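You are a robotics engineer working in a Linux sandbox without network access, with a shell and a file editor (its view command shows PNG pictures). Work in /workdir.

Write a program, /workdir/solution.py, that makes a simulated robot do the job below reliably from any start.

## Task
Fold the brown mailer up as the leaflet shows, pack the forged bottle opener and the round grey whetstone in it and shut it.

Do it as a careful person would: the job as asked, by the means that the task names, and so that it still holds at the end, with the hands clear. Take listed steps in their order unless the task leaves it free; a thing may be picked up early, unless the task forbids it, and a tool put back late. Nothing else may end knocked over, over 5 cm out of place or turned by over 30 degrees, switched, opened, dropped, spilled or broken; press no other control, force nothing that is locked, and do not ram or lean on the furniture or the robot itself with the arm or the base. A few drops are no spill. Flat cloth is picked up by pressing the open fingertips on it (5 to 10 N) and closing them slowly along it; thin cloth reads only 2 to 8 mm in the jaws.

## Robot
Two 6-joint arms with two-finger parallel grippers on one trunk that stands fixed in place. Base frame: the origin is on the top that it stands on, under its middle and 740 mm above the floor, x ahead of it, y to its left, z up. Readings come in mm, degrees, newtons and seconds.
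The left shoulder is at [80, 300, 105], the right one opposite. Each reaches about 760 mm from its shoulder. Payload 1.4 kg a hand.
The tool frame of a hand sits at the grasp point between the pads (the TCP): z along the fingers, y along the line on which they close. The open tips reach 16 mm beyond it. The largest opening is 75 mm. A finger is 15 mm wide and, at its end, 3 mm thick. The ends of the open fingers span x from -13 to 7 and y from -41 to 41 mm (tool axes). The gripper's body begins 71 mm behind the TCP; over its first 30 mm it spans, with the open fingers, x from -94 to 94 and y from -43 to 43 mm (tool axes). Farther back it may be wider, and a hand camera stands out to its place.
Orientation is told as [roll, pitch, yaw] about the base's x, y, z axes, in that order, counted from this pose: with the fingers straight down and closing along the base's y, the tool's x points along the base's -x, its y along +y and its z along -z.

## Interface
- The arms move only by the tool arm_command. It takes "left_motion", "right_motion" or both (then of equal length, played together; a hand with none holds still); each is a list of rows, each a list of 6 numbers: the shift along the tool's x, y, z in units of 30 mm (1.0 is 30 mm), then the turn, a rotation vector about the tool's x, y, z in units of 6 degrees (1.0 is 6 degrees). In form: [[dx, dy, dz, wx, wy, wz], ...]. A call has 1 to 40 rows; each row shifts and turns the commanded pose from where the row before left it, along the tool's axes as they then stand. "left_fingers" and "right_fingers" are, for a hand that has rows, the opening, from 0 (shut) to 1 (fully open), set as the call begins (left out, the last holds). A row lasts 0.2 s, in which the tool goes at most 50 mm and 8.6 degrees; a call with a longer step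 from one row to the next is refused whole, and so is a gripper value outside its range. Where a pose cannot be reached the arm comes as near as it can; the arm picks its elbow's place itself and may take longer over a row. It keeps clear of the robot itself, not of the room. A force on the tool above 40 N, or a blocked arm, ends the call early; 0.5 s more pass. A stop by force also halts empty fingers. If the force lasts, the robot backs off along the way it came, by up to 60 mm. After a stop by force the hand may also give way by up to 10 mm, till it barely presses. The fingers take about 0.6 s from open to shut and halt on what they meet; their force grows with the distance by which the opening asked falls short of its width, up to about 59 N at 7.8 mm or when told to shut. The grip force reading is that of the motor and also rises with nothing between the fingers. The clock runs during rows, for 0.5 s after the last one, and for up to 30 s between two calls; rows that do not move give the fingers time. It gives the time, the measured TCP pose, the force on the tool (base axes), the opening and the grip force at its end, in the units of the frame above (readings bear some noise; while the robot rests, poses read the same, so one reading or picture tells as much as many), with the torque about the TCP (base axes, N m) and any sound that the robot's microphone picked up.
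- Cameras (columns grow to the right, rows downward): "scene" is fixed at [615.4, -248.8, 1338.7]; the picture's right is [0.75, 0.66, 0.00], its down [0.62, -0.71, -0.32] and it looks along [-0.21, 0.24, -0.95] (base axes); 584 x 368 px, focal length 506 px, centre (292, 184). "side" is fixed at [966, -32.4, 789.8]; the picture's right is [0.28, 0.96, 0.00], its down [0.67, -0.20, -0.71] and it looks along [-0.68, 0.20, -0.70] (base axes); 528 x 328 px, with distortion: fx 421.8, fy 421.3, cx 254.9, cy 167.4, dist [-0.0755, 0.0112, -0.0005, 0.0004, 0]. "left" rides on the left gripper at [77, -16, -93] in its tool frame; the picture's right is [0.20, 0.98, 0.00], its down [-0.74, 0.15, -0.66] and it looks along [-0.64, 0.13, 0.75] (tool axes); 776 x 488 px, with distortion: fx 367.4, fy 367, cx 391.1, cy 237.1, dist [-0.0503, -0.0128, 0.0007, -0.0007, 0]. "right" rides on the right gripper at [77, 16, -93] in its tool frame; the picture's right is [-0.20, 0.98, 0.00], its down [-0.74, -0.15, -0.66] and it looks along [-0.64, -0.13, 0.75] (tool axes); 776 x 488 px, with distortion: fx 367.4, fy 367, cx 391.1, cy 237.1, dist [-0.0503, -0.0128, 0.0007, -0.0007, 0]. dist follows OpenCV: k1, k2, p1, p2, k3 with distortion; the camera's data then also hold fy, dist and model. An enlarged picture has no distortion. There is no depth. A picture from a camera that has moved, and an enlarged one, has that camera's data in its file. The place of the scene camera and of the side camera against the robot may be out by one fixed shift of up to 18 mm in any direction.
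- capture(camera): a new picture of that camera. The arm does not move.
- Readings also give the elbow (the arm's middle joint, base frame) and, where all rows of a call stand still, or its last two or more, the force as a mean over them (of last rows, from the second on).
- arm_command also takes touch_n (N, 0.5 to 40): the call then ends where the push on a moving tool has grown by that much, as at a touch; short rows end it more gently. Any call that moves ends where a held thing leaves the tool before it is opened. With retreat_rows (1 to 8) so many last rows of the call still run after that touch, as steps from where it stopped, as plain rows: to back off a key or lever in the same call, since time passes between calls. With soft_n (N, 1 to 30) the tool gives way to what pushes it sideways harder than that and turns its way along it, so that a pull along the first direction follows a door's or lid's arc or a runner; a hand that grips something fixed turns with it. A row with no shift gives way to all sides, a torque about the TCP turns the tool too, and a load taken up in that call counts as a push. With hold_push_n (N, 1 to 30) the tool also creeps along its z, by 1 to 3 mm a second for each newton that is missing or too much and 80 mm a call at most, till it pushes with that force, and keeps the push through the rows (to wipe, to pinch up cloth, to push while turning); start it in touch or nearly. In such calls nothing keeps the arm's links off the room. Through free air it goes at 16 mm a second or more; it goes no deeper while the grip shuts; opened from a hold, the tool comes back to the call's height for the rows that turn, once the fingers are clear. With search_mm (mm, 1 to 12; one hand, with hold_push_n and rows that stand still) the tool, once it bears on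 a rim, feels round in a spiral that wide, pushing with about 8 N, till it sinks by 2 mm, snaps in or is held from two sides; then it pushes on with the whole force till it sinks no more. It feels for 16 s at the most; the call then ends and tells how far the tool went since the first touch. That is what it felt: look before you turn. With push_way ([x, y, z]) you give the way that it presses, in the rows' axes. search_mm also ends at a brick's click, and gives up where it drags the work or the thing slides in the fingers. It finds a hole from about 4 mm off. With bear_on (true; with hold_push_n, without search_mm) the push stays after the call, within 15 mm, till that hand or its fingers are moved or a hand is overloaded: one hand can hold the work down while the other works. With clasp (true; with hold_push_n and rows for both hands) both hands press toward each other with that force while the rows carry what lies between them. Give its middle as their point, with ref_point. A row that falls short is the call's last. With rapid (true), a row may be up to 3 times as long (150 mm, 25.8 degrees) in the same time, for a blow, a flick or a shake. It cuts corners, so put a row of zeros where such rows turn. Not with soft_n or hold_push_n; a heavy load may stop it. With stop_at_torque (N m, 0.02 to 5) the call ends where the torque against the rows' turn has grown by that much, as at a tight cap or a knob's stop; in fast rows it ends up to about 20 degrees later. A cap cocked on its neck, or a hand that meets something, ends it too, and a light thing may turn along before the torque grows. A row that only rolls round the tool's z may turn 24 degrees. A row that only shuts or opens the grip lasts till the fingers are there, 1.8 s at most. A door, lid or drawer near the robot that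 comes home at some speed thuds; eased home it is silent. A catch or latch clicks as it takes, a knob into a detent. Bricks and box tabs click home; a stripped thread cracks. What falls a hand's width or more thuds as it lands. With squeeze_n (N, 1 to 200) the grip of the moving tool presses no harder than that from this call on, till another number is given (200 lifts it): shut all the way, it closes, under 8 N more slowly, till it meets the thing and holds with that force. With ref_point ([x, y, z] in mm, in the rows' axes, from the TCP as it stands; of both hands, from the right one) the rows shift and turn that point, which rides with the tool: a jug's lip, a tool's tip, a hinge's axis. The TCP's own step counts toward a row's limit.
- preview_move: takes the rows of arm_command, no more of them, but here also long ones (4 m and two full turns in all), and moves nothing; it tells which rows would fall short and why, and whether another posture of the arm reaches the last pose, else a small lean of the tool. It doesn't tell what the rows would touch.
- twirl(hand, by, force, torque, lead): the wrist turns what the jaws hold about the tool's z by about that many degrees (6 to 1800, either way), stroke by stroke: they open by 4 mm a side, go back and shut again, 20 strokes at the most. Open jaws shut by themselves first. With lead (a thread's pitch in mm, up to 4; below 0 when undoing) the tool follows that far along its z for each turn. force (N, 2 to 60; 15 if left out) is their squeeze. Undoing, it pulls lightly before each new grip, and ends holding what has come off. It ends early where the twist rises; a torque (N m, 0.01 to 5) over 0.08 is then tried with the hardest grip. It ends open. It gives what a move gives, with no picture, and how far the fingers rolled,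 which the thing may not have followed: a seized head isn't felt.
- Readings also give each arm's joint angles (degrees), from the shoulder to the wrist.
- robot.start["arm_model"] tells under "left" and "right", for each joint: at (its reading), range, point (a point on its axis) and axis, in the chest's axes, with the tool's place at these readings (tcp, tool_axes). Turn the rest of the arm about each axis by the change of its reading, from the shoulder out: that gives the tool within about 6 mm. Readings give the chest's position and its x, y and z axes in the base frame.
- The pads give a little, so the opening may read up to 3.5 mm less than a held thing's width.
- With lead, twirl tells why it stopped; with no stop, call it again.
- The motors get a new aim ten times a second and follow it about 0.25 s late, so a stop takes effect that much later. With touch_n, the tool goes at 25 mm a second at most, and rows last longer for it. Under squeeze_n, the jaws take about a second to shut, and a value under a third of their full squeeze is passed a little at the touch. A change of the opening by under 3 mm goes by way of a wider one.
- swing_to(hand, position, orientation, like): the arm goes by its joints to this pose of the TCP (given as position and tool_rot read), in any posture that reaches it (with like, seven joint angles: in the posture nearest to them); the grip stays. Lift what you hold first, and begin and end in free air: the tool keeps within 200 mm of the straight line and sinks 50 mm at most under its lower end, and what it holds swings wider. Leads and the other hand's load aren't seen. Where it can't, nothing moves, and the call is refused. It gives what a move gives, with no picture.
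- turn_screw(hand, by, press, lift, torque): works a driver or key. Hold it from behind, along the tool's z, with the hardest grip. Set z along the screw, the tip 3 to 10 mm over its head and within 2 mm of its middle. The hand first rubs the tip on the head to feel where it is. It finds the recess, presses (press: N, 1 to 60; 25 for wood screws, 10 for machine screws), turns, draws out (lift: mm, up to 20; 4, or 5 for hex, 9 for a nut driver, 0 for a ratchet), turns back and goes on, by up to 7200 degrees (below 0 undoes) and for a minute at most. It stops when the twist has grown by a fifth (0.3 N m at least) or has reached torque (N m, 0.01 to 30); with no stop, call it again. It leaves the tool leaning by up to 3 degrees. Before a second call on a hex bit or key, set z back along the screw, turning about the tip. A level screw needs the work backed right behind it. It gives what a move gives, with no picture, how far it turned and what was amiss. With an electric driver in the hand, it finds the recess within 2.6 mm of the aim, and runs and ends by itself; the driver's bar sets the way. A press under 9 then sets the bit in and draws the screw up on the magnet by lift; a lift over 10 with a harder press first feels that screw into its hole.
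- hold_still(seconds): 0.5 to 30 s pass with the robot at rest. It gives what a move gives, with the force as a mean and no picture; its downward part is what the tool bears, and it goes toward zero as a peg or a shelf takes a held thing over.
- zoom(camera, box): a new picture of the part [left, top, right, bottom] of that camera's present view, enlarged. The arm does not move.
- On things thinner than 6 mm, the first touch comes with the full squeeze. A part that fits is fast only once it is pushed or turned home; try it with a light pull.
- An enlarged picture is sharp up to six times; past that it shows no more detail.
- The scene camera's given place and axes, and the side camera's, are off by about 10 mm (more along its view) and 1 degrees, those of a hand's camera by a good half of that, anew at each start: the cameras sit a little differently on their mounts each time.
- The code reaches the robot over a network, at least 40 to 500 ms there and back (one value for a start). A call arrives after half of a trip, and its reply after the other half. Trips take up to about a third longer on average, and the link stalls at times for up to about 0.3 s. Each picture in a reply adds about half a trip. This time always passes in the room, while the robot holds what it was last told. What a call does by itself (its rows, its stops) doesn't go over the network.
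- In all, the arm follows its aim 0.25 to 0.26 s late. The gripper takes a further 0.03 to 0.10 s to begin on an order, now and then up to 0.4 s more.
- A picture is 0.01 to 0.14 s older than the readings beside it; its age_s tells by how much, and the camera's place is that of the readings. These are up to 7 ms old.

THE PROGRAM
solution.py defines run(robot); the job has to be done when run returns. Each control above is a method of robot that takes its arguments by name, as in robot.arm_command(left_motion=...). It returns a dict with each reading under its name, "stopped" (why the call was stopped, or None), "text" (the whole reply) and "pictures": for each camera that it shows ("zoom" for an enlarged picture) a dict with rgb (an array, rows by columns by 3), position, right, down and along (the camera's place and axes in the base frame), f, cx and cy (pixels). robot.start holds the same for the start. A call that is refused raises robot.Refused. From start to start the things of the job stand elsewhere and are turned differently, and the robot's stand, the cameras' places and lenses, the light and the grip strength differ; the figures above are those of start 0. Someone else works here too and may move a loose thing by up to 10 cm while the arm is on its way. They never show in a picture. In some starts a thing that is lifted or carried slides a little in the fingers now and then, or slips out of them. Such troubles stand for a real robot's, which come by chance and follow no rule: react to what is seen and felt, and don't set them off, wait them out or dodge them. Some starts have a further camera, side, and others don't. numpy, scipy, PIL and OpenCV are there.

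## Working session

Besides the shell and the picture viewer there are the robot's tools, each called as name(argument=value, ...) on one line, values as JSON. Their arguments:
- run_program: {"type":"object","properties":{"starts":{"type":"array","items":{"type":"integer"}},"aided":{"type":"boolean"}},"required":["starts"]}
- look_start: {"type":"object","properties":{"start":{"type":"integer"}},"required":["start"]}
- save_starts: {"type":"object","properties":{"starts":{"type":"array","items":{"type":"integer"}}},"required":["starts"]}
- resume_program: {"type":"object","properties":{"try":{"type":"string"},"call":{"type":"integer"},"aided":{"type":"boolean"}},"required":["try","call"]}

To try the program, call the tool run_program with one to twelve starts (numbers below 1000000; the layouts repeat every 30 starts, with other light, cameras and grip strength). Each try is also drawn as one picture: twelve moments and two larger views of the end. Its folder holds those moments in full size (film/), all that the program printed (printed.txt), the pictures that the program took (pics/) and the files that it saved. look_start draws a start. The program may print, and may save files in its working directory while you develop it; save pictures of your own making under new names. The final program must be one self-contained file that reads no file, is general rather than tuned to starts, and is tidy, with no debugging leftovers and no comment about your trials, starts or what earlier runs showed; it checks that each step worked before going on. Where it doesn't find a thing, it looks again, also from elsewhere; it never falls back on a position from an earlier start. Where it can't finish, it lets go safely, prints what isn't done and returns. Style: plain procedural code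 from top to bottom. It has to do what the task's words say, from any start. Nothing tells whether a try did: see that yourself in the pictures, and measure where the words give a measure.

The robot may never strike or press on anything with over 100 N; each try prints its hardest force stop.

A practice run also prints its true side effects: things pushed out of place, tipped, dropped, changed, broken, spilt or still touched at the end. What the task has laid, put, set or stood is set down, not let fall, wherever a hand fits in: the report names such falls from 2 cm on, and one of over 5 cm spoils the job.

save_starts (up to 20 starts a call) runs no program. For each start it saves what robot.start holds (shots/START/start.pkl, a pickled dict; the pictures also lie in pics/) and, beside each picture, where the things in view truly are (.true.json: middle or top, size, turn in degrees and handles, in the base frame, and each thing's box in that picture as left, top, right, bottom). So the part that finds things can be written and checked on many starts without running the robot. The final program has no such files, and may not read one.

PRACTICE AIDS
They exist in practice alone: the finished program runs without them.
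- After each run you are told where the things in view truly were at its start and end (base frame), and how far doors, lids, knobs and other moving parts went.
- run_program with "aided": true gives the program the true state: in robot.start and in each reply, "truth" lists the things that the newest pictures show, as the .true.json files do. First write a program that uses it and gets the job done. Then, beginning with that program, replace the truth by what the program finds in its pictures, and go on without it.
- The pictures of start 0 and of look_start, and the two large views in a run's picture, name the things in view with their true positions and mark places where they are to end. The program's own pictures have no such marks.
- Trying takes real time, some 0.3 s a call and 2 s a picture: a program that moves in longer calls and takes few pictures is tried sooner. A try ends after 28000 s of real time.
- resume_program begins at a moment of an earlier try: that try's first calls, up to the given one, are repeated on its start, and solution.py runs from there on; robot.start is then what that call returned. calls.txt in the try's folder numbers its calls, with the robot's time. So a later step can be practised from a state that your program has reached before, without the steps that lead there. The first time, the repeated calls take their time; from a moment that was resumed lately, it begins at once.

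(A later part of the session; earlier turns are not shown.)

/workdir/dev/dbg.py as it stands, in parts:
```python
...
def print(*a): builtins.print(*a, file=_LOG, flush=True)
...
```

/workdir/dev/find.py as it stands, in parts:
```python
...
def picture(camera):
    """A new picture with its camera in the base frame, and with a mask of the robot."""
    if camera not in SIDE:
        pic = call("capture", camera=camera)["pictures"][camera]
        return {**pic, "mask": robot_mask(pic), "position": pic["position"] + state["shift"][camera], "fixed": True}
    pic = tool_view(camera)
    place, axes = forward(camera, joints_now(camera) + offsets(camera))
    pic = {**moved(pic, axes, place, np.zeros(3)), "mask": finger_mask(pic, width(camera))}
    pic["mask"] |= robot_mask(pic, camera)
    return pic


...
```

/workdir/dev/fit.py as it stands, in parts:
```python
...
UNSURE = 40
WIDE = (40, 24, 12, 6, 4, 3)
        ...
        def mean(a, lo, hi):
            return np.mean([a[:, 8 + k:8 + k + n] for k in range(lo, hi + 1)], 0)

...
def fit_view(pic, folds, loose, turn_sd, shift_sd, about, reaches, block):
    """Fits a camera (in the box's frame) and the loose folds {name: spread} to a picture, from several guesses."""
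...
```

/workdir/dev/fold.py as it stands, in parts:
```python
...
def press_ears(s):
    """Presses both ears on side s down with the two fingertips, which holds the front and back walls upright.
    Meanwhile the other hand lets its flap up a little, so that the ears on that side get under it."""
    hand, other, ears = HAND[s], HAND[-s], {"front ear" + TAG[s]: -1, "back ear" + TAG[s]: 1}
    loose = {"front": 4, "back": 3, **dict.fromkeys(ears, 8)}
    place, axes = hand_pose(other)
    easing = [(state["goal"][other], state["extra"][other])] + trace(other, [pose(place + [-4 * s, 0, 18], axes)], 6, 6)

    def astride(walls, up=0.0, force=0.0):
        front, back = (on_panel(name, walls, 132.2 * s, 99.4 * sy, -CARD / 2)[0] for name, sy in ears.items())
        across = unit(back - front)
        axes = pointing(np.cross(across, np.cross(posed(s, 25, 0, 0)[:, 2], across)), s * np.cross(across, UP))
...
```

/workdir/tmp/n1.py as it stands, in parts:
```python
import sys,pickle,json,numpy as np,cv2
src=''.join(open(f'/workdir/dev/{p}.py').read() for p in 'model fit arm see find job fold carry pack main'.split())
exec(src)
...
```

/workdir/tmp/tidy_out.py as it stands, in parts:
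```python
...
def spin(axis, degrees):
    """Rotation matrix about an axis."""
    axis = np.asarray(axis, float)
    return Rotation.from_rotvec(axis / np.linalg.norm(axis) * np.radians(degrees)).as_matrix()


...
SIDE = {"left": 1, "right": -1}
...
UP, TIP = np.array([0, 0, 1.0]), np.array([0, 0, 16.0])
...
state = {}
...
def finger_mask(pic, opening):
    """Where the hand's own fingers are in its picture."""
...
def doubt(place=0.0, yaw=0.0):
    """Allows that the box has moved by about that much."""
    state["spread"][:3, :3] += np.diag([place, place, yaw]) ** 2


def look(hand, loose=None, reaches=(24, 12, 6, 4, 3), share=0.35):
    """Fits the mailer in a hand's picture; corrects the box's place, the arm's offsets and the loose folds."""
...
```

```bash
cd /workdir; cat dev/arm.py; cat tmp/q5.py tmp/sl2.sh
```

```text
# The arms: joint ranges, stiffness (N mm per radian) and link lengths.
SIDE = {"left": 1, "right": -1}
RANGE = np.array([[-148, 173], [-88, 118], [2, 175], [-88, 88], [2, 178], [-118, 118]], float)
STIFFNESS = np.array([80, 80, 80, 10, 10, 10]) * 1e3
UPPER, FORE, FORE_BEND, WRIST, TOOL = 264.0, 252.24, np.radians(13.76), 74.0, np.array([44.1, 0, 165.9])
UP, TIP = np.array([0, 0, 1.0]), np.array([0, 0, 16.0])
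FINGER = [(16, -5, 5, 0, 2.5), (0, -13, 7, 0, 4.5), (-10, -24, 7, 0, 6.5), (-20, -35, 7, 0, 10),
          (-35, -52, 8, 0, 16.5), (-57, -85, 10, 0, 26)]
state = {}


def about(i, angle):
    """Rotation about the x, y or z axis, in radians."""
    m, j, k = np.eye(3), (i + 1) % 3, (i + 2) % 3
    m[j, j] = m[k, k] = np.cos(angle)
    m[k, j], m[j, k] = np.sin(angle), -np.sin(angle)
    return m


def turn_of(matrix):
    """Rotation vector in degrees."""
    return np.degrees(Rotation.from_matrix(matrix).as_rotvec())


def forward(hand, joints):
    """Place and axes of the TCP."""
    s, q = SIDE[hand], np.radians(joints)
    a, b, c = q[1], q[1] + q[2] - FORE_BEND, q[1] + q[2] + q[3]
    swing = about(2, -s * q[0])
    wrist = swing @ [20 + UPPER * np.sin(a) + FORE * np.sin(b) + WRIST * np.sin(c), 0,
                     UPPER * np.cos(a) + FORE * np.cos(b) + WRIST * np.cos(c)] + [60, 300 * s, 105]
    axes = swing @ about(1, c) @ about(0, -s * (q[4] - np.pi / 2)) @ about(2, -s * q[5])
    return wrist + axes @ TOOL, axes


def inverse(hand, place, axes):
    """Joint angles for a pose of the TCP, and by how much they stay within reach."""
    s = SIDE[hand]
    w = place - axes @ TOOL - [60, 300 * s, 105]
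    swing = np.arctan2(w[1], w[0])
    m = about(2, -swing) @ axes
    pitch = np.arctan2(m[0, 2], m[2, 2]) % (2 * np.pi)
    r, z = np.hypot(w[0], w[1]) - 20 - WRIST * np.sin(pitch), w[2] - WRIST * np.cos(pitch)
    bend = np.arccos(np.clip((r * r + z * z - UPPER ** 2 - FORE ** 2) / (2 * UPPER * FORE), -1, 1))
    lift = np.arctan2(r, z) - np.arctan2(FORE * np.sin(bend), UPPER + FORE * np.cos(bend))
    q = np.degrees([-s * swing, lift, bend + FORE_BEND, pitch - lift - bend - FORE_BEND,
                    np.pi / 2 - s * np.arcsin(np.clip(-m[1, 2], -1, 1)), -s * np.arctan2(m[1, 0], m[1, 1])])
    return q, min(np.min(q - RANGE[:, 0]), np.min(RANGE[:, 1] - q), UPPER + FORE - np.hypot(r, z))


def jacobian(hand, joints, point):
    """Shift of a point of the tool (mm) and the tool's turn (degrees) for one degree of each joint."""
    place, axes = forward(hand, joints)
    columns = []
    for step in np.eye(6) * 0.01:
        p, r = forward(hand, joints + step)
        d = r @ axes.T
        columns.append(np.r_[p + r @ point - place - axes @ point, np.degrees([d[2, 1], d[0, 2], d[1, 0]])] / 0.01)
    return np.array(columns).T


def call(name, **arguments):
    """One call to the robot; keeps the newest readings and counts the clicks that it hears."""
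    try:
        reply = getattr(state["robot"], name)(**arguments)
    except state["robot"].Refused as refusal:
        raise Stuck("a call was refused: %s" % refusal)
    if "left_position" in reply:
        state["reply"] = reply
        state["clicks"] += reply["text"].count("click")
    return reply


def joints_read(hand):
    return np.delete(np.array(state["reply"][hand + "_joint angles"], float), 2)


def joints_now(hand):
    """The joint readings, refined by the pose reading."""
    reply = state["reply"]
    axes = Rotation.from_euler("xyz", reply[hand + "_tool_rot"], degrees=True).as_matrix() @ np.diag([-1.0, 1, -1])
    q = joints_read(hand)
    p, r = forward(hand, q)
    slope = jacobian(hand, q, np.zeros(3))
    miss = np.r_[reply[hand + "_position"] - p, turn_of(axes @ r.T)]
    weight = np.diag([1, 1, 1, 4, 4, 4]) / 0.3 ** 2
    return q + np.linalg.solve(slope.T @ weight @ slope + np.eye(6) / 0.12 ** 2, slope.T @ weight @ miss)


def offsets(hand):
    """By how much the true joint angles differ from their readings."""
    return state["belief"][3:9] if hand == "left" else state["belief"][9:15]


def box_frame():
    x, y, yaw = state["belief"][:3]
    return np.array([x, y, 0.0]), spin(UP, yaw)


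def width(hand):
    return state["reply"][hand + "_width"]


def hand_pose(hand, point=TIP):
    """Where a point of the tool truly is, and the tool's axes, in the box's frame."""
    p, r = forward(hand, joints_now(hand) + offsets(hand))
    centre, frame = box_frame()
    return frame.T @ (p + r @ point - centre), frame.T @ r


def pose(place, axes, point=TIP, push=(0, 0, 0)):
    """A waypoint in the box's frame: that point of the tool at that place, pushing with that force."""
    return np.array(place, float), axes, np.array(point, float), np.array(push, float)


def pointing(z, x):
    """Tool axes with the fingers along z and the camera's side toward x."""
    z = unit(z)
    x = unit(np.array(x, float) - z * np.dot(x, z))
    return np.stack([x, np.cross(z, x), z], 1)


def solve(hand, waypoint):
    """Joint readings at a waypoint, the extra aim that gives its push, and the room left in reach."""
    place, axes, point, push = waypoint
    centre, frame = box_frame()
    q, room = inverse(hand, centre + frame @ (place - axes @ point), frame @ axes)
    extra = np.zeros(6)
    if push.any():
        extra = np.degrees(np.degrees(jacobian(hand, q, point)[:3].T @ (frame @ push)) / STIFFNESS)
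    q = q - offsets(hand)
    return q, extra, min(room, inverse(hand, *forward(hand, q + extra))[1])


def within_range(hand, waypoint, extra):
    """Joint readings for a waypoint. At the end of a joint's range the point stays in place and the tool turns."""
    q, _, room = solve(hand, waypoint)
    low, high = RANGE[:, 0] + 1 - extra, RANGE[:, 1] - 1 - extra
    if room < -25:
        raise Stuck("the %s arm cannot reach that far" % hand)
    if np.all((low < q) & (q < high)):
        return q
    place, axes = forward(hand, q)

    def miss(x):
        p, r = forward(hand, x)
        return np.r_[p - place + (r - axes) @ waypoint[2], turn_of(r @ axes.T) / 2]

    print("   RANGE", hand, q)
    return least_squares(miss, np.clip(q, low + 0.1, high - 0.1), bounds=(low, high), xtol=1e-4).x


def trace(hand, waypoints, step, turn):
    """Joint goals and extra aims, one for each row, along straight lines through the waypoints."""
    p, r = forward(hand, state["goal"][hand] + offsets(hand))
    centre, frame = box_frame()
    p, r, had, out = frame.T @ (p - centre), frame.T @ r, state["extra"][hand], []
    for place, axes, point, push in waypoints:
        start, rotation = p + r @ point, turn_of(axes @ r.T)
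        extra = solve(hand, (place, axes, point, push))[1]
        count = int(np.ceil(max(np.linalg.norm(place - start) / step, np.linalg.norm(rotation) / turn,
                                np.abs(extra - had).max() / 2.5, 1)))
        for t in np.arange(1, count + 1) / count:
            between = pose(start + t * (place - start), Rotation.from_rotvec(np.radians(rotation * t)).as_matrix() @ r, point)
            out.append((within_range(hand, between, had + t * (extra - had)), had + t * (extra - had)))
        p, r, had = place - axes @ point, axes, extra
    return out


def take_stock(hand):
    """Takes the measured pose as the commanded one, as the robot does at the start and after a stop."""
    q = joints_now(hand)
    state["goal"][hand], state["aim"][hand] = q, forward(hand, q)
    state["extra"][hand], state["lead"][hand] = np.zeros(6), np.zeros(6)


def play(plans, fingers=None, rest=0, retries=1, **options):
    """Runs joint goals on one or both arms, leading each joint by its friction. After a jolt it goes on once."""
    fingers, count = fingers or {}, max(len(plan) for plan in plans.values())
    aims = {}
    for hand, plan in plans.items():
        plan = plan or [(state["goal"][hand], state["extra"][hand])]
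        at, lead, aims[hand] = joints_now(hand), state["lead"][hand], []
        if state["extra"][hand].any():
            at = state["goal"][hand]
        for q, extra in plan + plan[-1:] * (max(count, 1) - len(plan)):
            moving = np.abs(q - at) > 0.1
            lead = np.where(moving, np.sign(q - at), lead)
            at = np.where(moving, q, at)
            aims[hand].append(np.clip(q + extra + lead * state["slack"][hand] + state["bias"][hand],
                                      RANGE[:, 0] + 0.5, RANGE[:, 1] - 0.5))
        state["goal"][hand], state["extra"][hand], state["lead"][hand] = *plan[-1], lead
    rows = {hand: [] for hand in plans}
    for i in range(max(count, 1)):
        ends = {hand: forward(hand, aims[hand][i]) for hand in plans}
        parts = max(int(max(np.linalg.norm(ends[h][0] - state["aim"][h][0]) / 48,
                            np.linalg.norm(turn_of(state["aim"][h][1].T @ ends[h][1])) / 8.4)) + 1 for h in plans)
        for hand in plans:
            (p, r), (p1, r1) = state["aim"][hand], ends[hand]
            rotation = turn_of(r.T @ r1) / parts
            for _ in range(parts):
                rows[hand].append([float(v) for v in np.r_[r.T @ (p1 - p) / parts / 30, rotation / 6]])
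                r = r @ Rotation.from_rotvec(np.radians(rotation)).as_matrix()
            state["aim"][hand] = ends[hand]
    for hand in plans:
        rows[hand] += [[0.0] * 6] * rest
    for first in range(0, len(rows[hand]), 40):
        arguments = {h + "_motion": rows[h][first:first + 40] for h in plans}
        arguments.update({h + "_fingers": float(np.clip(mm / 75, 0, 1)) for h, mm in fingers.items()})
        reply = call("arm_command", **arguments, **options)
        if reply["stopped"] or "out of reach" in reply["text"]:
            why = reply["stopped"] or "out of reach"
            nearly = all(np.linalg.norm(reply[hand + "_position"] - forward(hand, state["goal"][hand])[0]) < 14 for hand in plans)
            plans = {hand: plans.get(hand) or [(state["goal"][hand], state["extra"][hand])] for hand in (SIDE if reply["stopped"] else plans)}
            for hand in plans:
                take_stock(hand)
            if "touch_n" in options or not reply["stopped"] and nearly:
                return
            left_go, jolted = "left the tool" in why, "passed its limit" in why
            if left_go and state["carrying"]:
                raise Stuck("the %s slipped out of the fingers" % state["carrying"][0])
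            if not left_go and not (jolted and retries):
                raise Stuck("a move was stopped: " + why[:90])
            done = max(min(range(len(plan)), key=lambda i: np.abs(plan[i][0] - state["goal"][hand]).max()) for hand, plan in plans.items())
            return play({hand: plan[min(done, len(plan) - 1):] for hand, plan in plans.items()}, fingers, rest, retries - jolted, **options)


def move(hand, waypoints, opening=None, step=20, turn=6, rest=0, **options):
    """Moves one hand along straight lines; step and turn are those of a row of 0.2 s."""
    play({hand: trace(hand, waypoints, step, turn)}, None if opening is None else {hand: opening}, rest, **options)


def swing(goals, fingers=None):
    """Moves hands through free air to lists of joint angles."""
    plans = {}
    for hand, stations in goals.items():
        q, plans[hand] = state["goal"][hand], []
        for goal in np.array(stations, float):
            count = int(np.abs((goal - q) / [5, 5, 6, 7, 7, 8]).max()) + 2
            plans[hand] += [(q + (goal - q) * t, np.zeros(6)) for t in np.arange(1, count + 1) / count]
            q = goal
    play(plans, fingers)


def travel(waypoints, fingers=None):
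    """Moves hands through free air, joint by joint."""
    swing({hand: [within_range(hand, waypoint, 0) for waypoint in way] for hand, way in waypoints.items()}, fingers)


class Stuck(Exception):
    """A step that cannot be done."""
import sys,pickle,numpy as np
for run in sys.argv[1:]:
    L=pickle.load(open('/workdir/runs/%s/log.pkl'%run,'rb')); print(run); out=[]
    for n,name,r,S in L[-34:]:
        T={t['name'].replace('brown mailer ',''):t for t in r.get('truth') or []}
        g=lambda k:'%.0f'%T[k]['now'] if k in T else '-'
        z=[T[k]['centre'][2] for k in('right lid wing','left lid wing') if k in T]
        out.append('%d %s l%s t%s f%s b%s w%s/%s z%s'%(n,name[:4],g('lid'),g('tuck flap'),g('front wall'),g('back wall'),g('right lid wing'),g('left lid wing'),'%.0f'%np.mean(z) if z else '-'))
    print(' | '.join(out[-22:]))
grep -v "^MARK\|^   look\|^DONE\|^   opener" /workdir/runs/$1/log.txt | sed -E 's/\| box \[([^]]*)\] ([0-9.]+ [0-9]+).*//; s/ +/ /g; s/ t[0-9]+ / /; s/(outer|top|inner)=//g' | cut -c1-70 | tr '\n' '|' | sed -E 's/\|([a-z])/\n\1/g' | grep -E "^(pinch|shut|roll|back|opened|home|RETRY|flap|Trouble)" | cut -c1-${4:-110} | sed -n "$2,$3p"
```

```bash
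cd /workdir; ls runs/078_start182/pics | tail -5; ls runs/080_start217/pics | grep -E "^(38|61)"; cat runs/080_start217/pics/387_left.json | head -c 900; echo; grep -n -B3 "^side\|^free" runs/078_start182/log.txt | cut -c1-220 | tail -30; nproc; sed -n 1,60p dev/job.py
```

```text
552_right.png
591_left.json
591_left.png
592_right.json
592_right.png
387_left.json
387_left.png
389_left.json
389_left.png
612_left.json
612_left.png
613_right.json
613_right.png
{"position": [167.3, 203.9, 175.4], "right": [0.5418, 0.8285, -0.1411], "down": [0.5355, -0.211, 0.8177], "along": [0.6477, -0.5187, -0.5582], "f": 367.4, "cx": 391.1, "cy": 237.1, "fy": 367.0, "dist": [-0.0503, -0.0128, 0.0007, -0.0007, 0], "model": "radial", "age_s": 0.039}
80-over #172 t312 R [ 23 167  85] w2 off [-2  2  8] | box [321  -2 -91] 38.0 144 outer+=-3 be+=-1 back=138 front=-11 lid=5
81-flat #174 t343 R [ 19 -43  35] w2 off [-6  8  2] | box [227   5 -90] 4.0 2 back=71 front=89
82-   look left 177 good 509 0.67 chg [-0.6  0.8 -0.3 -0.9 -2.1 -0.8] box [253.3   4.8 -89.7] dq [ 1.   0.6  0.1  2.3  1.1 -3.8] back=72(0) lid=-1(3)
83:free #180 t356 | box [267   5 -88] 2.0 0 back=71 front=44
84-   look right 181 good 543 0.57 chg [-0.2  0.2 -1.6 -2.7 -6.   2. ] box [258.9   4.9 -88.5] dq [1.3 0.2 0.7 1.4 4.  5.7] front=45(1) back=71(0)
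85:free #181 t356 | box [267   5 -88] 2.0 0 back=71 front=44
--
157-home #261 t549 R [ 92 -13  37] w0 off [  1  -8 -25] | box [269  45 -86] 2.0 0 inner+=87 top+=93 outer+=90 be+=90 fe+=89 ~back=72 front=88 inner-=1 top-=1 be-=76 outer-=6 fe-=80
158-        outer=89.5 top=92.7 inner=86.6 grip 39.9 0.0
159-   look right 265 good 546 0.70 chg [ -0.1  -1.7  -2.  -15.6 -15.3   3.3] box [257.6  43.1 -86.7] dq [ 3.   2.  -1.5  2.   4.4  6. ] front=88(0) back=90(0)
160:side #265 t556 | box [267  32 -88] 2.0 0 inner+=87 top+=93 outer+=90 be+=90 fe+=89 ~back=72 ~front=88 inner-=1 top-=1 be-=74 outer-=7 fe-=64
--
251-home #354 t728 L [-89  -8  60] w0 off [ 2 -3 -2] | box [262 -59 -91] 2.0 0 inner+=87 top+=93 outer+=90 be+=89 fe+=90 ~back=85 front=90 inner-=92 top-=89 be-=89 outer-=90 wing-=-1 fe-=90
252-        outer=89.7 top=88.8 inner=91.6 grip 40.4 0.0
253-   look left 358 good 565 0.71 chg [-0.2  0.  -0.2 -4.4  1.   4.6] box [251.8 -57.  -89.9] dq [-0.  -0.5  0.6  2.9  0.4 -2.6] front=90(1) back=84(0)
254:side #358 t735 | box [262 -59 -91] 2.0 0 inner+=87 top+=92 outer+=90 be+=89 fe+=89 ~back=85 ~front=90 inner-=88 top-=91 be-=89 outer-=90 wing-=-1 fe-=90
--
373-lid 90 8 #535 t1101 R [ -4 -46  55] w70 off [-4  6  0] | box [241  -2 -88] 2.0 0 inner+=88 top+=92 outer+=90 ~be+=90 fe+=89 wing+=96 back=91 front=89 ~inner-=86 lid=91 top-=93 ~be-=90 ~outer-=90 wing-=92 fe-=89 tuck=
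374-   look left 540 good 483 0.75 chg [ 0.8  0.3 -1.4  4.3 20.3  2. ] box [235.9   0.5 -86.1] dq [-0.8 -0.8 -0.2  3.9  1.  -2.2] lid=85(0)
375-   look right 541 good 495 0.79 chg [-0.1 -0.7  1.3  1.9 13.6  3. ] box [228.5   0.6 -87.6] dq [ 1.1 -0.2 -0.2  3.1  3.7  5.2] lid=85(0)
376:free #541 t1130 R [196  12  98] w0 off [1 0 1] | box [241  -2 -88] 2.0 0 inner+=88 top+=92 outer+=90 be+=90 fe+=89 wing+=96 ~back=91 ~front=89 inner-=86 ~lid=91 top-=93 be-=90 outer-=90 wing-=92 fe-=89 ~tuck=88
2


# The mailer's place (x, y, yaw) while it is flat and once its walls are up, and the spot on which it is turned.
BENCH, STAND = np.array([230.0, 4, -90]), np.array([252.0, 4, -90])
TURNING_SPOT, MIDDLE = np.array([236.0, 4]), np.array([0, 40.0, 0])
ALOFT = [0, -5, 62, 70, 90, 0]
HAND = {1: "right", -1: "left"}
TAG = {1: "+", -1: "-"}
X, Y = np.array([1.0, 0, 0]), np.array([0, 1.0, 0])


def to_box(point):
    centre, frame = box_frame()
    return frame.T @ (np.array(point, float) - centre)


def hand_goal(hand):
    """Where the fingertips were last sent, in the box's frame."""
    place, axes = forward(hand, state["goal"][hand] + offsets(hand))
    return to_box(place + axes @ TIP)


def wrapped(degrees):
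    return (degrees + 180) % 360 - 180


def leaning(toward, tilt, camera):
    """Tool axes with the hand leaning that way from upright, and its camera on the given side."""
    return spin(np.cross(UP, toward), tilt) @ pointing(-UP, camera)


def posed(s, out, back, camera):
    """Tool axes on side s, leaning outward and toward the lid, with the camera outward (0) or in front (90)."""
    lean = np.array([s * out, back, 1e-9])
    return leaning(lean * [1, 1, 0] + 1e-9 * X, np.hypot(out, back), spin(UP, -s * camera) @ X * s)


def facing(hand, place, tilt=12, roll=60):
    """Tool axes at a place for a hand that leans toward its own shoulder, its camera rolled aside."""
    back = unit((to_box([60, 300 * SIDE[hand], 0]) - place) * [1, 1, 0])
    return leaning(back, tilt, spin(UP, roll * SIDE[hand]) @ back)


def both(waypoints, step=20, turn=6, **options):
    """Moves several hands at once along straight lines."""
    play({hand: trace(hand, way, step, turn) for hand, way in waypoints.items()}, **options)


def grip(hand, opening, squeeze=200, rest=2):
    play({hand: []}, {hand: opening}, rest, squeeze_n=squeeze)


def lift(*hands, by=40):
    """Takes the strain out of the arms where they stand, then lifts the hands."""
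    ways = {}
    for hand in hands:
        place, axes = hand_pose(hand)
        ways[hand] = [pose(place, axes, push=(0, 0, -4))] if state["extra"][hand].any() else []
        ways[hand] += [pose(place + 4 * UP, axes), pose(place + by * UP, axes)]
    both(ways, step=12)
```

```bash
cd /workdir; cat > tmp/h1.py <<'E'
import sys,pickle,json,glob,copy,re,os
exec(''.join(open(f'/workdir/dev/{p}.py').read() for p in('head','model','fit','arm','see','job')))
from PIL import Image
np.set_printoptions(precision=1,suppress=True,linewidth=220)
def load(run,n,hand):
    f='/workdir/runs/%s/pics/%03d_%s'%(run,n,hand)
    pic=json.load(open(f+'.json')); pic['rgb']=np.array(Image.open(f+'.png').convert('RGB')); 
    return {k:(np.array(v) if isinstance(v,list) else v) for k,v in pic.items()}
def replay(run,L,n,hand,loose,folds={},d=(5,2),keep=False,**k):
    """n: log number of the capture"""
    global call
    i=[e[0] for e in L].index(n)
    if not keep:
        S=copy.deepcopy(L[i-1][3]); state.clear(); state.update(S); state['folds'].update(folds); doubt(*d)
    state['reply']=L[i][3]['reply']
    caps=sorted(int(os.path.basename(p)[:3]) for p in glob.glob('/workdir/runs/%s/pics/*_%s.png'%(run,hand)))
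    pic=load(run,L[i][2]['_n'] if '_n' in L[i][2] else picno(run,L,n),hand)
    call=lambda name,**a:{'pictures':{hand:pic}}
    return look(hand,loose,**k)
def picno(run,L,n):
    caps=[e[0] for e in L if e[1]=='capture']
    pics=sorted(set(int(os.path.basename(p)[:3]) for p in glob.glob('/workdir/runs/%s/pics/*.png'%run))-{0})
    return pics[len(pics)-len(caps)+caps.index(n)]
def direct(run,n,hand,box,folds,loose,reaches=WIDE):
    pic=load(run,n,hand); R=spin(UP,box[2]); c=np.r_[box[:2],0]
    cam=dict(pic,position=R.T@(pic['position']-c),**{k:R.T@pic[k] for k in('right','down','along')})
    s=SIDE[hand]; tv=dict(pic); u,_,v=np.linalg.svd([[0.2028*s,0.9792,0],[-0.7390,0.1531*s,-0.6561],[-0.6425,0.1331*s,0.7547]]); tv['right'],tv['down'],tv['along']=u@v; tv['position']=np.array([77.3,-15.7*s,-93.2])
    block=finger_mask(tv,0)
    tip=cam['position']+130*cam['along']
    return cam,block,tip
E
cat > tmp/h2.py <<'E'
exec(open('/workdir/tmp/h1.py').read())
for run in sys.argv[1:]:
    L=pickle.load(open('/workdir/runs/%s/log.pkl'%run,'rb')); out=[]
    T=open('/workdir/runs/%s/log.txt'%run).read()
    for hand,n in re.findall(r'look (left|right) (\d+) good.*\nside #',T):
        t='+' if hand=='right' else '-'
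        f=replay(run,L,int(n),hand,{'front':6,'back':6,'outer'+t:UNSURE},{**{k+t:90 for k in('outer','top','inner','front ear','back ear')},'front':84,'back':85})
        out.append('%s %s'%(t,f and '%d %.2f outer %.0f'%(f['good'],f['share'],f['folds']['outer'+t])))
    print(run,out,flush=True)
E
(python3 tmp/h2.py 078_start17{0,1,2,3,4,7} > tmp/o1.txt 2>&1 &  python3 tmp/h2.py 078_start1{80,82,84,92,94,96} > tmp/o2.txt 2>&1; wait); cat tmp/o1.txt tmp/o2.txt
```

```text
Traceback (most recent call last):
  File "/workdir/tmp/h2.py", line 3, in <module>
    L=pickle.load(open('/workdir/runs/%s/log.pkl'%run,'rb')); out=[]
EOFError: Ran out of input
078_start180 ['+ 554 0.71 outer 87', '- 568 0.74 outer 86']
078_start182 ['+ 562 0.73 outer 87', '- 602 0.76 outer 87']
078_start184 []
078_start192 ['+ 569 0.76 outer 87', '- 553 0.71 outer 86']
078_start194 []
078_start196 ['+ 554 0.73 outer 87', '- 579 0.83 outer 86']
```

```bash
cd /workdir; sed -i "s/    L=pickle.load(open('\/workdir\/runs\/%s\/log.pkl'%run,'rb')); out=\[\]/    try: L=pickle.load(open('\/workdir\/runs\/%s\/log.pkl'%run,'rb')); out=[]\n    except Exception: continue/" tmp/h2.py
cat > tmp/h3.py <<'E'
exec(open('/workdir/tmp/h1.py').read())
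F={k+t:90 for k in('outer','top','inner','front ear','back ear') for t in '+-'}; F.update(front=84,back=85)
for n in (387,389):
  for box in ([219,0,-90],[240,-20,-90],[250,-40,-90]):
    cam,block,tip=direct('080_start217',n,'left',np.array(box,float),F,{})
    for loose in ({'front':6,'back':6},{'front':6,'back':6,'outer-':UNSURE}):
        f=fit_view(cam,F,loose,5,20,tip,WIDE,block)
        print(n,box,f and (f['good'],round(f['share'],2),f['change'][:6],{k:round(f['folds'][k]) for k in loose}))
E
(python3 tmp/h2.py 078_start17{1,2,3,4,7} $(cd runs; ls -d 075_* 074_*) > tmp/o1.txt 2>&1 &  python3 tmp/h3.py > tmp/o2.txt 2>&1; wait); cat tmp/o1.txt tmp/o2.txt; grep -n "capture" runs/080_start217/calls.txt | sed -n 30,60p | cut -c1-80
```

```text
078_start171 ['+ 576 0.76 outer 86', '- 501 0.82 outer 86']
078_start172 ['+ 640 0.76 outer 87', '- 587 0.74 outer 87']
078_start173 ['+ 642 0.78 outer 87', '- 573 0.72 outer 87']
078_start174 ['+ 637 0.76 outer 88', '- 547 0.72 outer 86']
078_start177 ['+ 637 0.75 outer 87', '- 608 0.78 outer 87']
074_start140 ['+ 604 0.77 outer 87', '- 589 0.76 outer 86']
074_start141 ['+ 603 0.75 outer 87', '- 615 0.81 outer 86']
074_start144 []
074_start146 ['+ 582 0.74 outer 86', '- 602 0.77 outer 86']
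074_start147 ['+ 570 0.75 outer 87', '- 605 0.80 outer 86']
074_start148 ['+ 616 0.78 outer 87', '- 590 0.77 outer 87']
074_start152 ['+ 567 0.75 outer 87', '- 508 0.66 outer 86']
074_start165 ['+ 585 0.76 outer 87', '- 495 0.71 outer 86']
074_start166 ['+ 596 0.76 outer 87', '- 633 0.80 outer 86']
074_start169 ['+ 634 0.77 outer 87', '- 576 0.75 outer 86']
075_start112 []
075_start136 []
075_start140 []
075_start147 []
075_start152 []
075_start21 []
075_start60 []
075_start64 []
075_start74 []
075_start77 []
075_start82 []
075_start86 []
387 [219, 0, -90] (242, np.float64(0.34), array([ -1. ,   5.8,  -0.8, -14.9, -19. ,  22.4]), {'front': 84, 'back': 87})
387 [219, 0, -90] (323, np.float64(0.42), array([ -1.2,   2.1,  -2.8, -34.5, -16.3,  12.7]), {'front': 90, 'back': 88, 'outer-': 72})
387 [240, -20, -90] (382, np.float64(0.52), array([ -0.3,  -0. ,   1.2, -15.2, -15.3,   2.3]), {'front': 91, 'back': 86})
387 [240, -20, -90] (409, np.float64(0.51), array([ -0.6,   0.7,   0.6, -15.3, -13.4,   5.6]), {'front': 89, 'back': 87, 'outer-': 69})
387 [250, -40, -90] (472, np.float64(0.63), array([ -0.9,  -2.4,  -0.1, -11.2,  -0.6,  -4.5]), {'front': 90, 'back': 85})
387 [250, -40, -90] (548, np.float64(0.66), array([ -0.5,  -2.6,  -0.1, -10.2,  -1.3,  -5.5]), {'front': 89, 'back': 85, 'outer-': 55})
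389 [219, 0, -90] (124, np.float64(0.3), array([ -1.9,   0.9,   1.8,  -1.6, -26.4,  -9.2]), {'front': 84, 'back': 88})
389 [219, 0, -90] (172, np.float64(0.34), array([ -1.4,  -0.5,  -0.4, -20.1, -32.1,  -6. ]), {'front': 87, 'back': 86, 'outer-': 76})
389 [240, -20, -90] (152, np.float64(0.31), array([  0.3,   2.2,   0.1,   8.2, -14. ,  -4.7]), {'front': 86, 'back': 85})
389 [240, -20, -90] (189, np.float64(0.37), array([ -0.9,  -0.7,  -0.5,  -1.8, -11.8,  -6.8]), {'front': 87, 'back': 86, 'outer-': 79})
389 [250, -40, -90] (201, np.float64(0.37), array([ 0.4, -0.5, -0.4, -1.8, -3.5, -8.9]), {'front': 88, 'back': 86})
389 [250, -40, -90] (225, np.float64(0.41), array([ -0.9,  -1.1,  -0.6, -12.4,  -1.7,  -6.6]), {'front': 87, 'back': 85, 'outer-': 89})
57:57 107.9 s capture
60:60 115.7 s capture
61:61 115.8 s capture
64:64 126.4 s capture
65:65 126.6 s capture
68:68 137.3 s capture
69:69 137.5 s capture
72:72 145.2 s capture
73:73 145.4 s capture
76:76 152.9 s capture
77:77 153.1 s capture
80:80 164.0 s capture
81:81 164.2 s capture
84:84 174.8 s capture
85:85 175.0 s capture
91:91 185.3 s capture
115:115 210.5 s capture
120:120 217.2 s capture
121:121 217.5 s capture
123:123 220.6 s capture
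124:124 221.3 s capture
129:129 229.4 s capture
130:130 229.6 s capture
132:132 231.9 s capture
133:133 232.2 s capture
138:138 240.7 s capture
139:139 240.9 s capture
141:141 243.2 s capture
142:142 243.5 s capture
147:147 252.6 s capture
148:148 252.9 s capture
```

```bash
cd /workdir; cat tmp/q6.py; cat > tmp/h4.py <<'E'
exec(open('/workdir/tmp/h1.py').read())
for run in sys.argv[1:]:
    try: L=pickle.load(open('/workdir/runs/%s/log.pkl'%run,'rb'))
    except Exception: continue
    T=open('/workdir/runs/%s/log.txt'%run).read()
    m=re.findall(r'look left (\d+) .*\n   look right (\d+) .*\nfree #',T)
    if not m: continue
    z=[t['centre'][2] for e in L[-4:] for t in e[2].get('truth') or [] if 'lid wing' in t['name']]
    out=[]
    for loose in ({'lid':UNSURE},{'lid':UNSURE,'tuck':12},{'lid':UNSURE,'tuck':12,'back':3}):
        o=[]
        for k,(hand,n) in enumerate(zip(('left','right'),m[-1])):
            f=replay(run,L,int(n),hand,loose,dict(lid=90,tuck=90),d=(4,2),keep=k,share=0.3)
            o.append(f and '%.2f '%f['share']+'/'.join('%.0f'%f['folds'][k] for k in loose))
        out.append(o)
    print(run,'z%.0f'%np.mean(z[-2:]) if z else '',out,flush=True)
E
(timeout 200 python3 tmp/h4.py 078_start1{82,71,72,73,74,77,80} > tmp/o1.txt 2>&1 & timeout 200  python3 tmp/h4.py 078_start1{92,96} 074_start1{40,41,46,47,48,52} > tmp/o2.txt 2>&1; wait); cat tmp/o1.txt tmp/o2.txt
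```

```text
import sys,pickle,glob,re,numpy as np
rows=[]
for d in sorted(glob.glob('/workdir/runs/07[0-8]_*')+glob.glob('/workdir/runs/06[89]_*')):
    try:
        txt=open(d+'/log.txt').read()
        if 'DONE shut the lid' not in txt: continue
        L=pickle.load(open(d+'/log.pkl','rb'))
    except Exception: continue
    n0=int(re.findall(r'MARK s17 (\d+)',txt)[-1]); tk=[]; z=None; pre=0; w=None
    for n,name,r,S in L:
        T={t['name'].replace('brown mailer ',''):t for t in r.get('truth') or []}
        if 'tuck flap' in T and n<=n0: pre=max(pre,T['tuck flap']['now']); rest=T['tuck flap']['now']
        if n>n0 and 'tuck flap' in T and 'lid' in T: tk.append((T['lid']['now'],T['tuck flap']['now'],r.get('right_width',0)))
        if 'right lid wing' in T: z=T['right lid wing']['centre'][2]; w=[T[k]['now'] for k in('right lid wing','left lid wing') if k in T]
    tk=np.array(tk); i=tk[:,1].argmax(); e=np.argmax((tk[:,0]>63)&(np.arange(len(tk))>i))
    j=[k for k in range(len(tk)) if tk[k,1]>85][:6]
    rows.append((tk[i,1],'%s pre %.0f rest %.0f max %.0f@%.0f entry %.0f@%.0f z %.0f w %s | %s | %s'%(d[-12:].replace('_start',':'),pre,rest,tk[i,1],tk[i,0],tk[e,1],tk[e,0],z,'/'.join('%.0f'%x for x in w),' '.join('%.0f:%.0f'%(tk[k,2],tk[k,1]) for k in j[:5]),' '.join(re.findall(r'lid=(\d+)\(',txt)[-2:]))))
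for r in sorted(rows): print(r[1])
078_start182 z49 [['0.75 85', '0.79 85'], ['0.78 86/89', '0.87 79/94'], ['0.87 78/94/91', '0.83 77/95/92']]
078_start171 z39 [['0.88 90', '0.87 90'], ['0.84 90/89', '0.89 90/85'], ['0.88 87/88/91', '0.87 89/87/91']]
078_start172 z40 [['0.76 88', '0.74 88'], ['0.75 87/87', '0.81 89/85'], ['0.85 86/88/92', '0.83 85/89/92']]
078_start174 z37 [['0.81 91', '0.76 90'], ['0.82 90/85', '0.76 90/85'], ['0.82 91/85/89', '0.75 87/87/92']]
078_start177 z37 [['0.83 91', '0.81 90'], ['0.82 90/85', '0.82 90/85'], ['0.79 90/85/91', '0.78 88/87/90']]
078_start180 z39 [['0.72 91', '0.76 85'], ['0.83 88/86', '0.85 88/87'], ['0.83 86/87/91', '0.84 86/88/91']]
078_start192 z39 [['0.74 88', '0.83 92'], ['0.80 88/87', '0.86 91/85'], ['0.80 86/88/92', '0.84 86/89/92']]
078_start196 z39 [['0.82 89', '0.80 89'], ['0.83 89/87', '0.85 89/86'], ['0.85 89/86/90', '0.83 87/88/90']]
074_start141 z39 [['0.80 89', '0.91 90'], ['0.85 89/86', '0.90 90/85'], ['0.87 87/88/91', '0.89 88/87/92']]
074_start146 z39 [['0.83 89', '0.79 89'], ['0.84 88/87', '0.82 89/85'], ['0.84 89/87/91', '0.82 86/88/91']]
074_start148 z39 [['0.81 87', '0.80 87'], ['0.85 87/87', '0.84 88/87'], ['0.85 87/87/90', '0.81 86/89/92']]
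```

```bash
cd /workdir; python3 - <<'E'
from PIL import Image
fs=['runs/078_start182/pics/591_left.png','runs/078_start182/pics/592_right.png','runs/080_start220/pics/550_left.png','runs/080_start220/pics/551_right.png']
import glob
g=sorted(glob.glob('runs/080_start224/pics/*.png'))[-2:]
ims=[Image.open(f).convert('RGB').resize((582,366)) for f in fs+g]
o=Image.new('RGB',(1164,1098))
for i,m in enumerate(ims): o.paste(m,(582*(i%2),366*(i//2)))
o.save('tmp/v.png')
E
```

```text
(no output)
```

View /workdir/tmp/v.png

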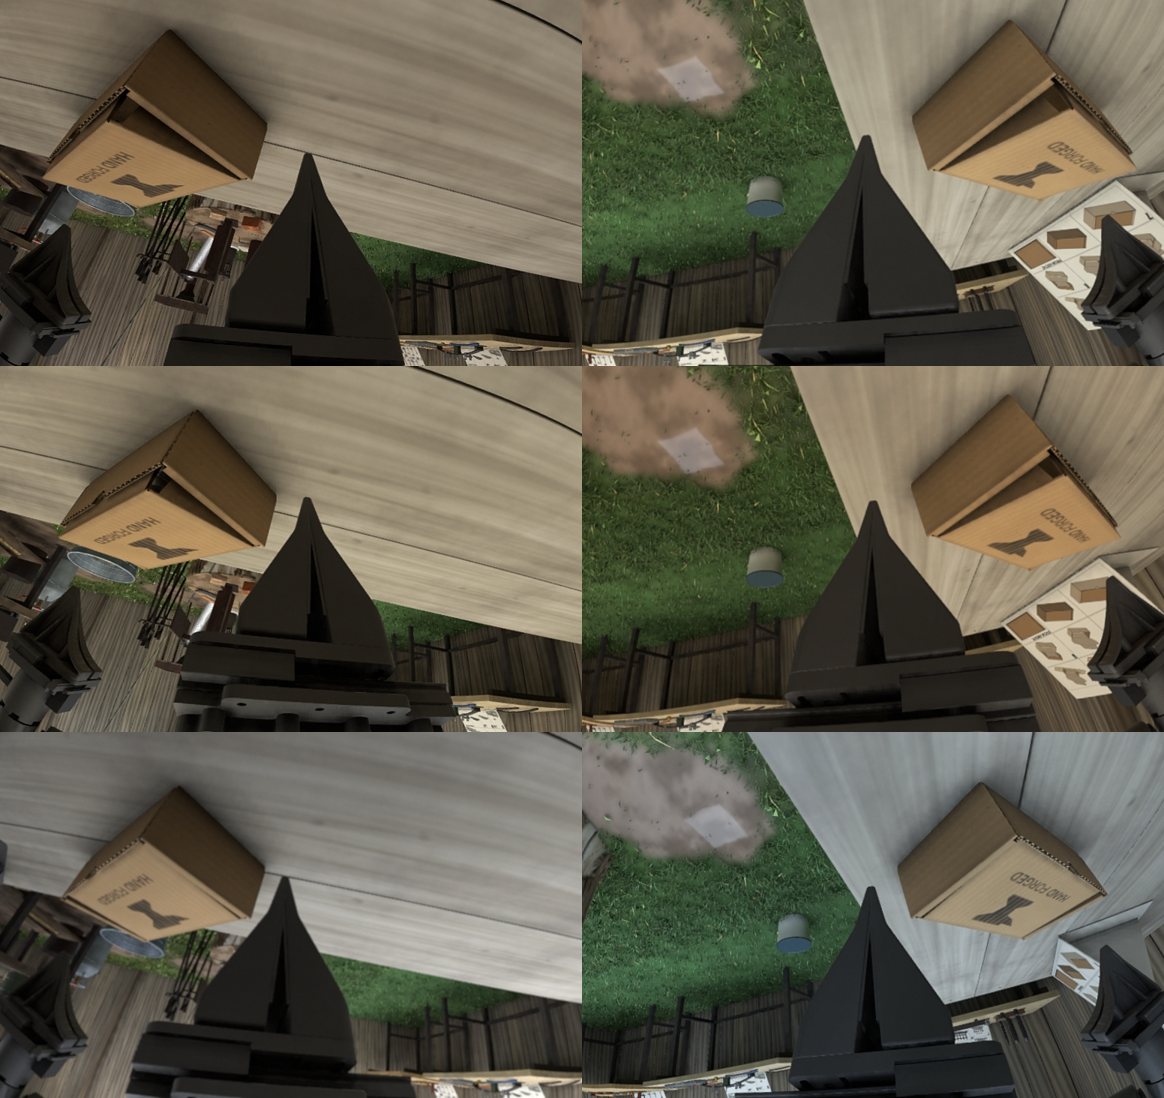

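```bash
cd /workdir; timeout 100 python3 tmp/q6.py | cut -c1-150
```

```text
070:133 pre 116 rest 68 max 116@54 entry 116@64 z 39 w 99/91 | 22:85 22:85 51:97 42:105 35:116 | 89 90
078:180 pre 125 rest 73 max 116@54 entry 102@76 z 39 w 94/91 | 22:91 22:91 22:91 22:86 49:86 | 91 85
/070:97 pre 130 rest 76 max 117@59 entry 108@70 z 39 w 94/91 | 41:95 36:104 29:116 32:117 33:114 | 87 87
070:125 pre 129 rest 76 max 122@57 entry 118@65 z 37 w 93/93 | 22:88 23:106 23:111 23:106 22:98 | 91 91
/070:69 pre 130 rest 76 max 124@54 entry 116@77 z 37 w 91/90 | 22:88 22:92 22:93 22:92 22:88 | 89 85
074:148 pre 129 rest 75 max 126@60 entry 121@73 z 39 w 92/91 | 22:85 22:89 22:90 22:88 22:85 | 87 87
070:121 pre 128 rest 74 max 127@52 entry 117@75 z 39 w 97/92 | 22:90 22:91 22:92 22:88 51:91 | 89 91
074:141 pre 131 rest 77 max 127@52 entry 122@72 z 39 w 90/92 | 22:91 22:97 22:95 22:92 22:85 | 89 90
074:146 pre 132 rest 77 max 128@55 entry 128@63 z 39 w 94/93 | 22:98 22:98 22:96 22:95 22:91 | 89 89
078:174 pre 129 rest 75 max 128@50 entry 122@72 z 37 w 91/91 | 22:88 22:89 22:90 22:88 50:94 | 91 90
078:172 pre 132 rest 78 max 128@51 entry 120@73 z 39 w 92/94 | 22:91 22:99 22:98 22:93 22:86 | 88 88
078:177 pre 128 rest 75 max 128@53 entry 125@71 z 37 w 93/92 | 22:90 22:91 22:92 22:89 59:86 | 91 90
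078:192 pre 129 rest 76 max 129@48 entry 122@73 z 39 w 90/91 | 22:88 22:89 22:89 22:89 52:92 | 88 92
070:138 pre 132 rest 77 max 129@52 entry 124@71 z 39 w 92/96 | 22:91 22:98 22:97 22:96 22:90 | 89 89
068:112 pre 135 rest 79 max 130@59 entry 129@68 z 41 w 93/91 | 22:86 22:110 23:113 22:111 22:104 | 87 88
078:196 pre 129 rest 75 max 130@50 entry 125@71 z 39 w 91/92 | 22:92 22:96 22:95 22:88 51:91 | 89 89
068:119 pre 127 rest 74 max 131@66 entry 126@68 z 37 w 90/93 | 22:87 22:90 22:90 22:86 49:93 | 90 90
070:120 pre 131 rest 77 max 132@58 entry 130@68 z 41 w 93/92 | 22:96 22:97 22:94 22:90 50:91 | 86 86
074:166 pre 130 rest 76 max 132@56 entry 129@68 z 39 w 93/92 | 22:87 22:91 22:91 22:88 58:86 | 88 89
068:104 pre 132 rest 77 max 133@50 entry 128@68 z 40 w 92/94 | 22:97 22:100 22:100 22:93 22:90 | 87 85
/068:99 pre 131 rest 76 max 134@49 entry 130@68 z 38 w 92/92 | 22:90 22:92 22:95 22:92 22:85 | 89 89
068:101 pre 131 rest 77 max 134@49 entry 129@69 z 40 w 94/93 | 22:91 22:95 22:96 22:92 22:88 | 87 88
070:128 pre 133 rest 78 max 134@52 entry 128@70 z 40 w 93/90 | 22:97 22:98 22:96 22:94 22:90 | 87 87
074:165 pre 132 rest 77 max 134@60 entry 131@67 z 38 w 94/91 | 22:98 22:100 22:100 23:97 22:93 | 88 89
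078:171 pre 132 rest 78 max 134@48 entry 130@68 z 39 w 92/91 | 22:90 22:90 22:91 22:90 22:88 | 90 90
074:169 pre 128 rest 75 max 134@48 entry 134@64 z 41 w 90/91 | 22:91 22:90 22:87 22:87 49:91 | 87 87
068:107 pre 131 rest 76 max 136@49 entry 133@66 z 40 w 91/91 | 22:89 22:89 22:89 22:88 49:95 | 87 87
070:123 pre 133 rest 78 max 136@52 entry 133@66 z 42 w 89/91 | 22:96 22:100 22:95 22:93 22:89 | 86 86
070:130 pre 133 rest 78 max 142@44 entry 122@68 z 45 w 92/95 | 22:97 22:100 22:97 22:92 22:87 | 83 90
078:182 pre 141 rest 83 max 142@48 entry 116@68 z 49 w 96/92 | 22:93 22:115 22:117 23:115 23:108 | 85 85
```

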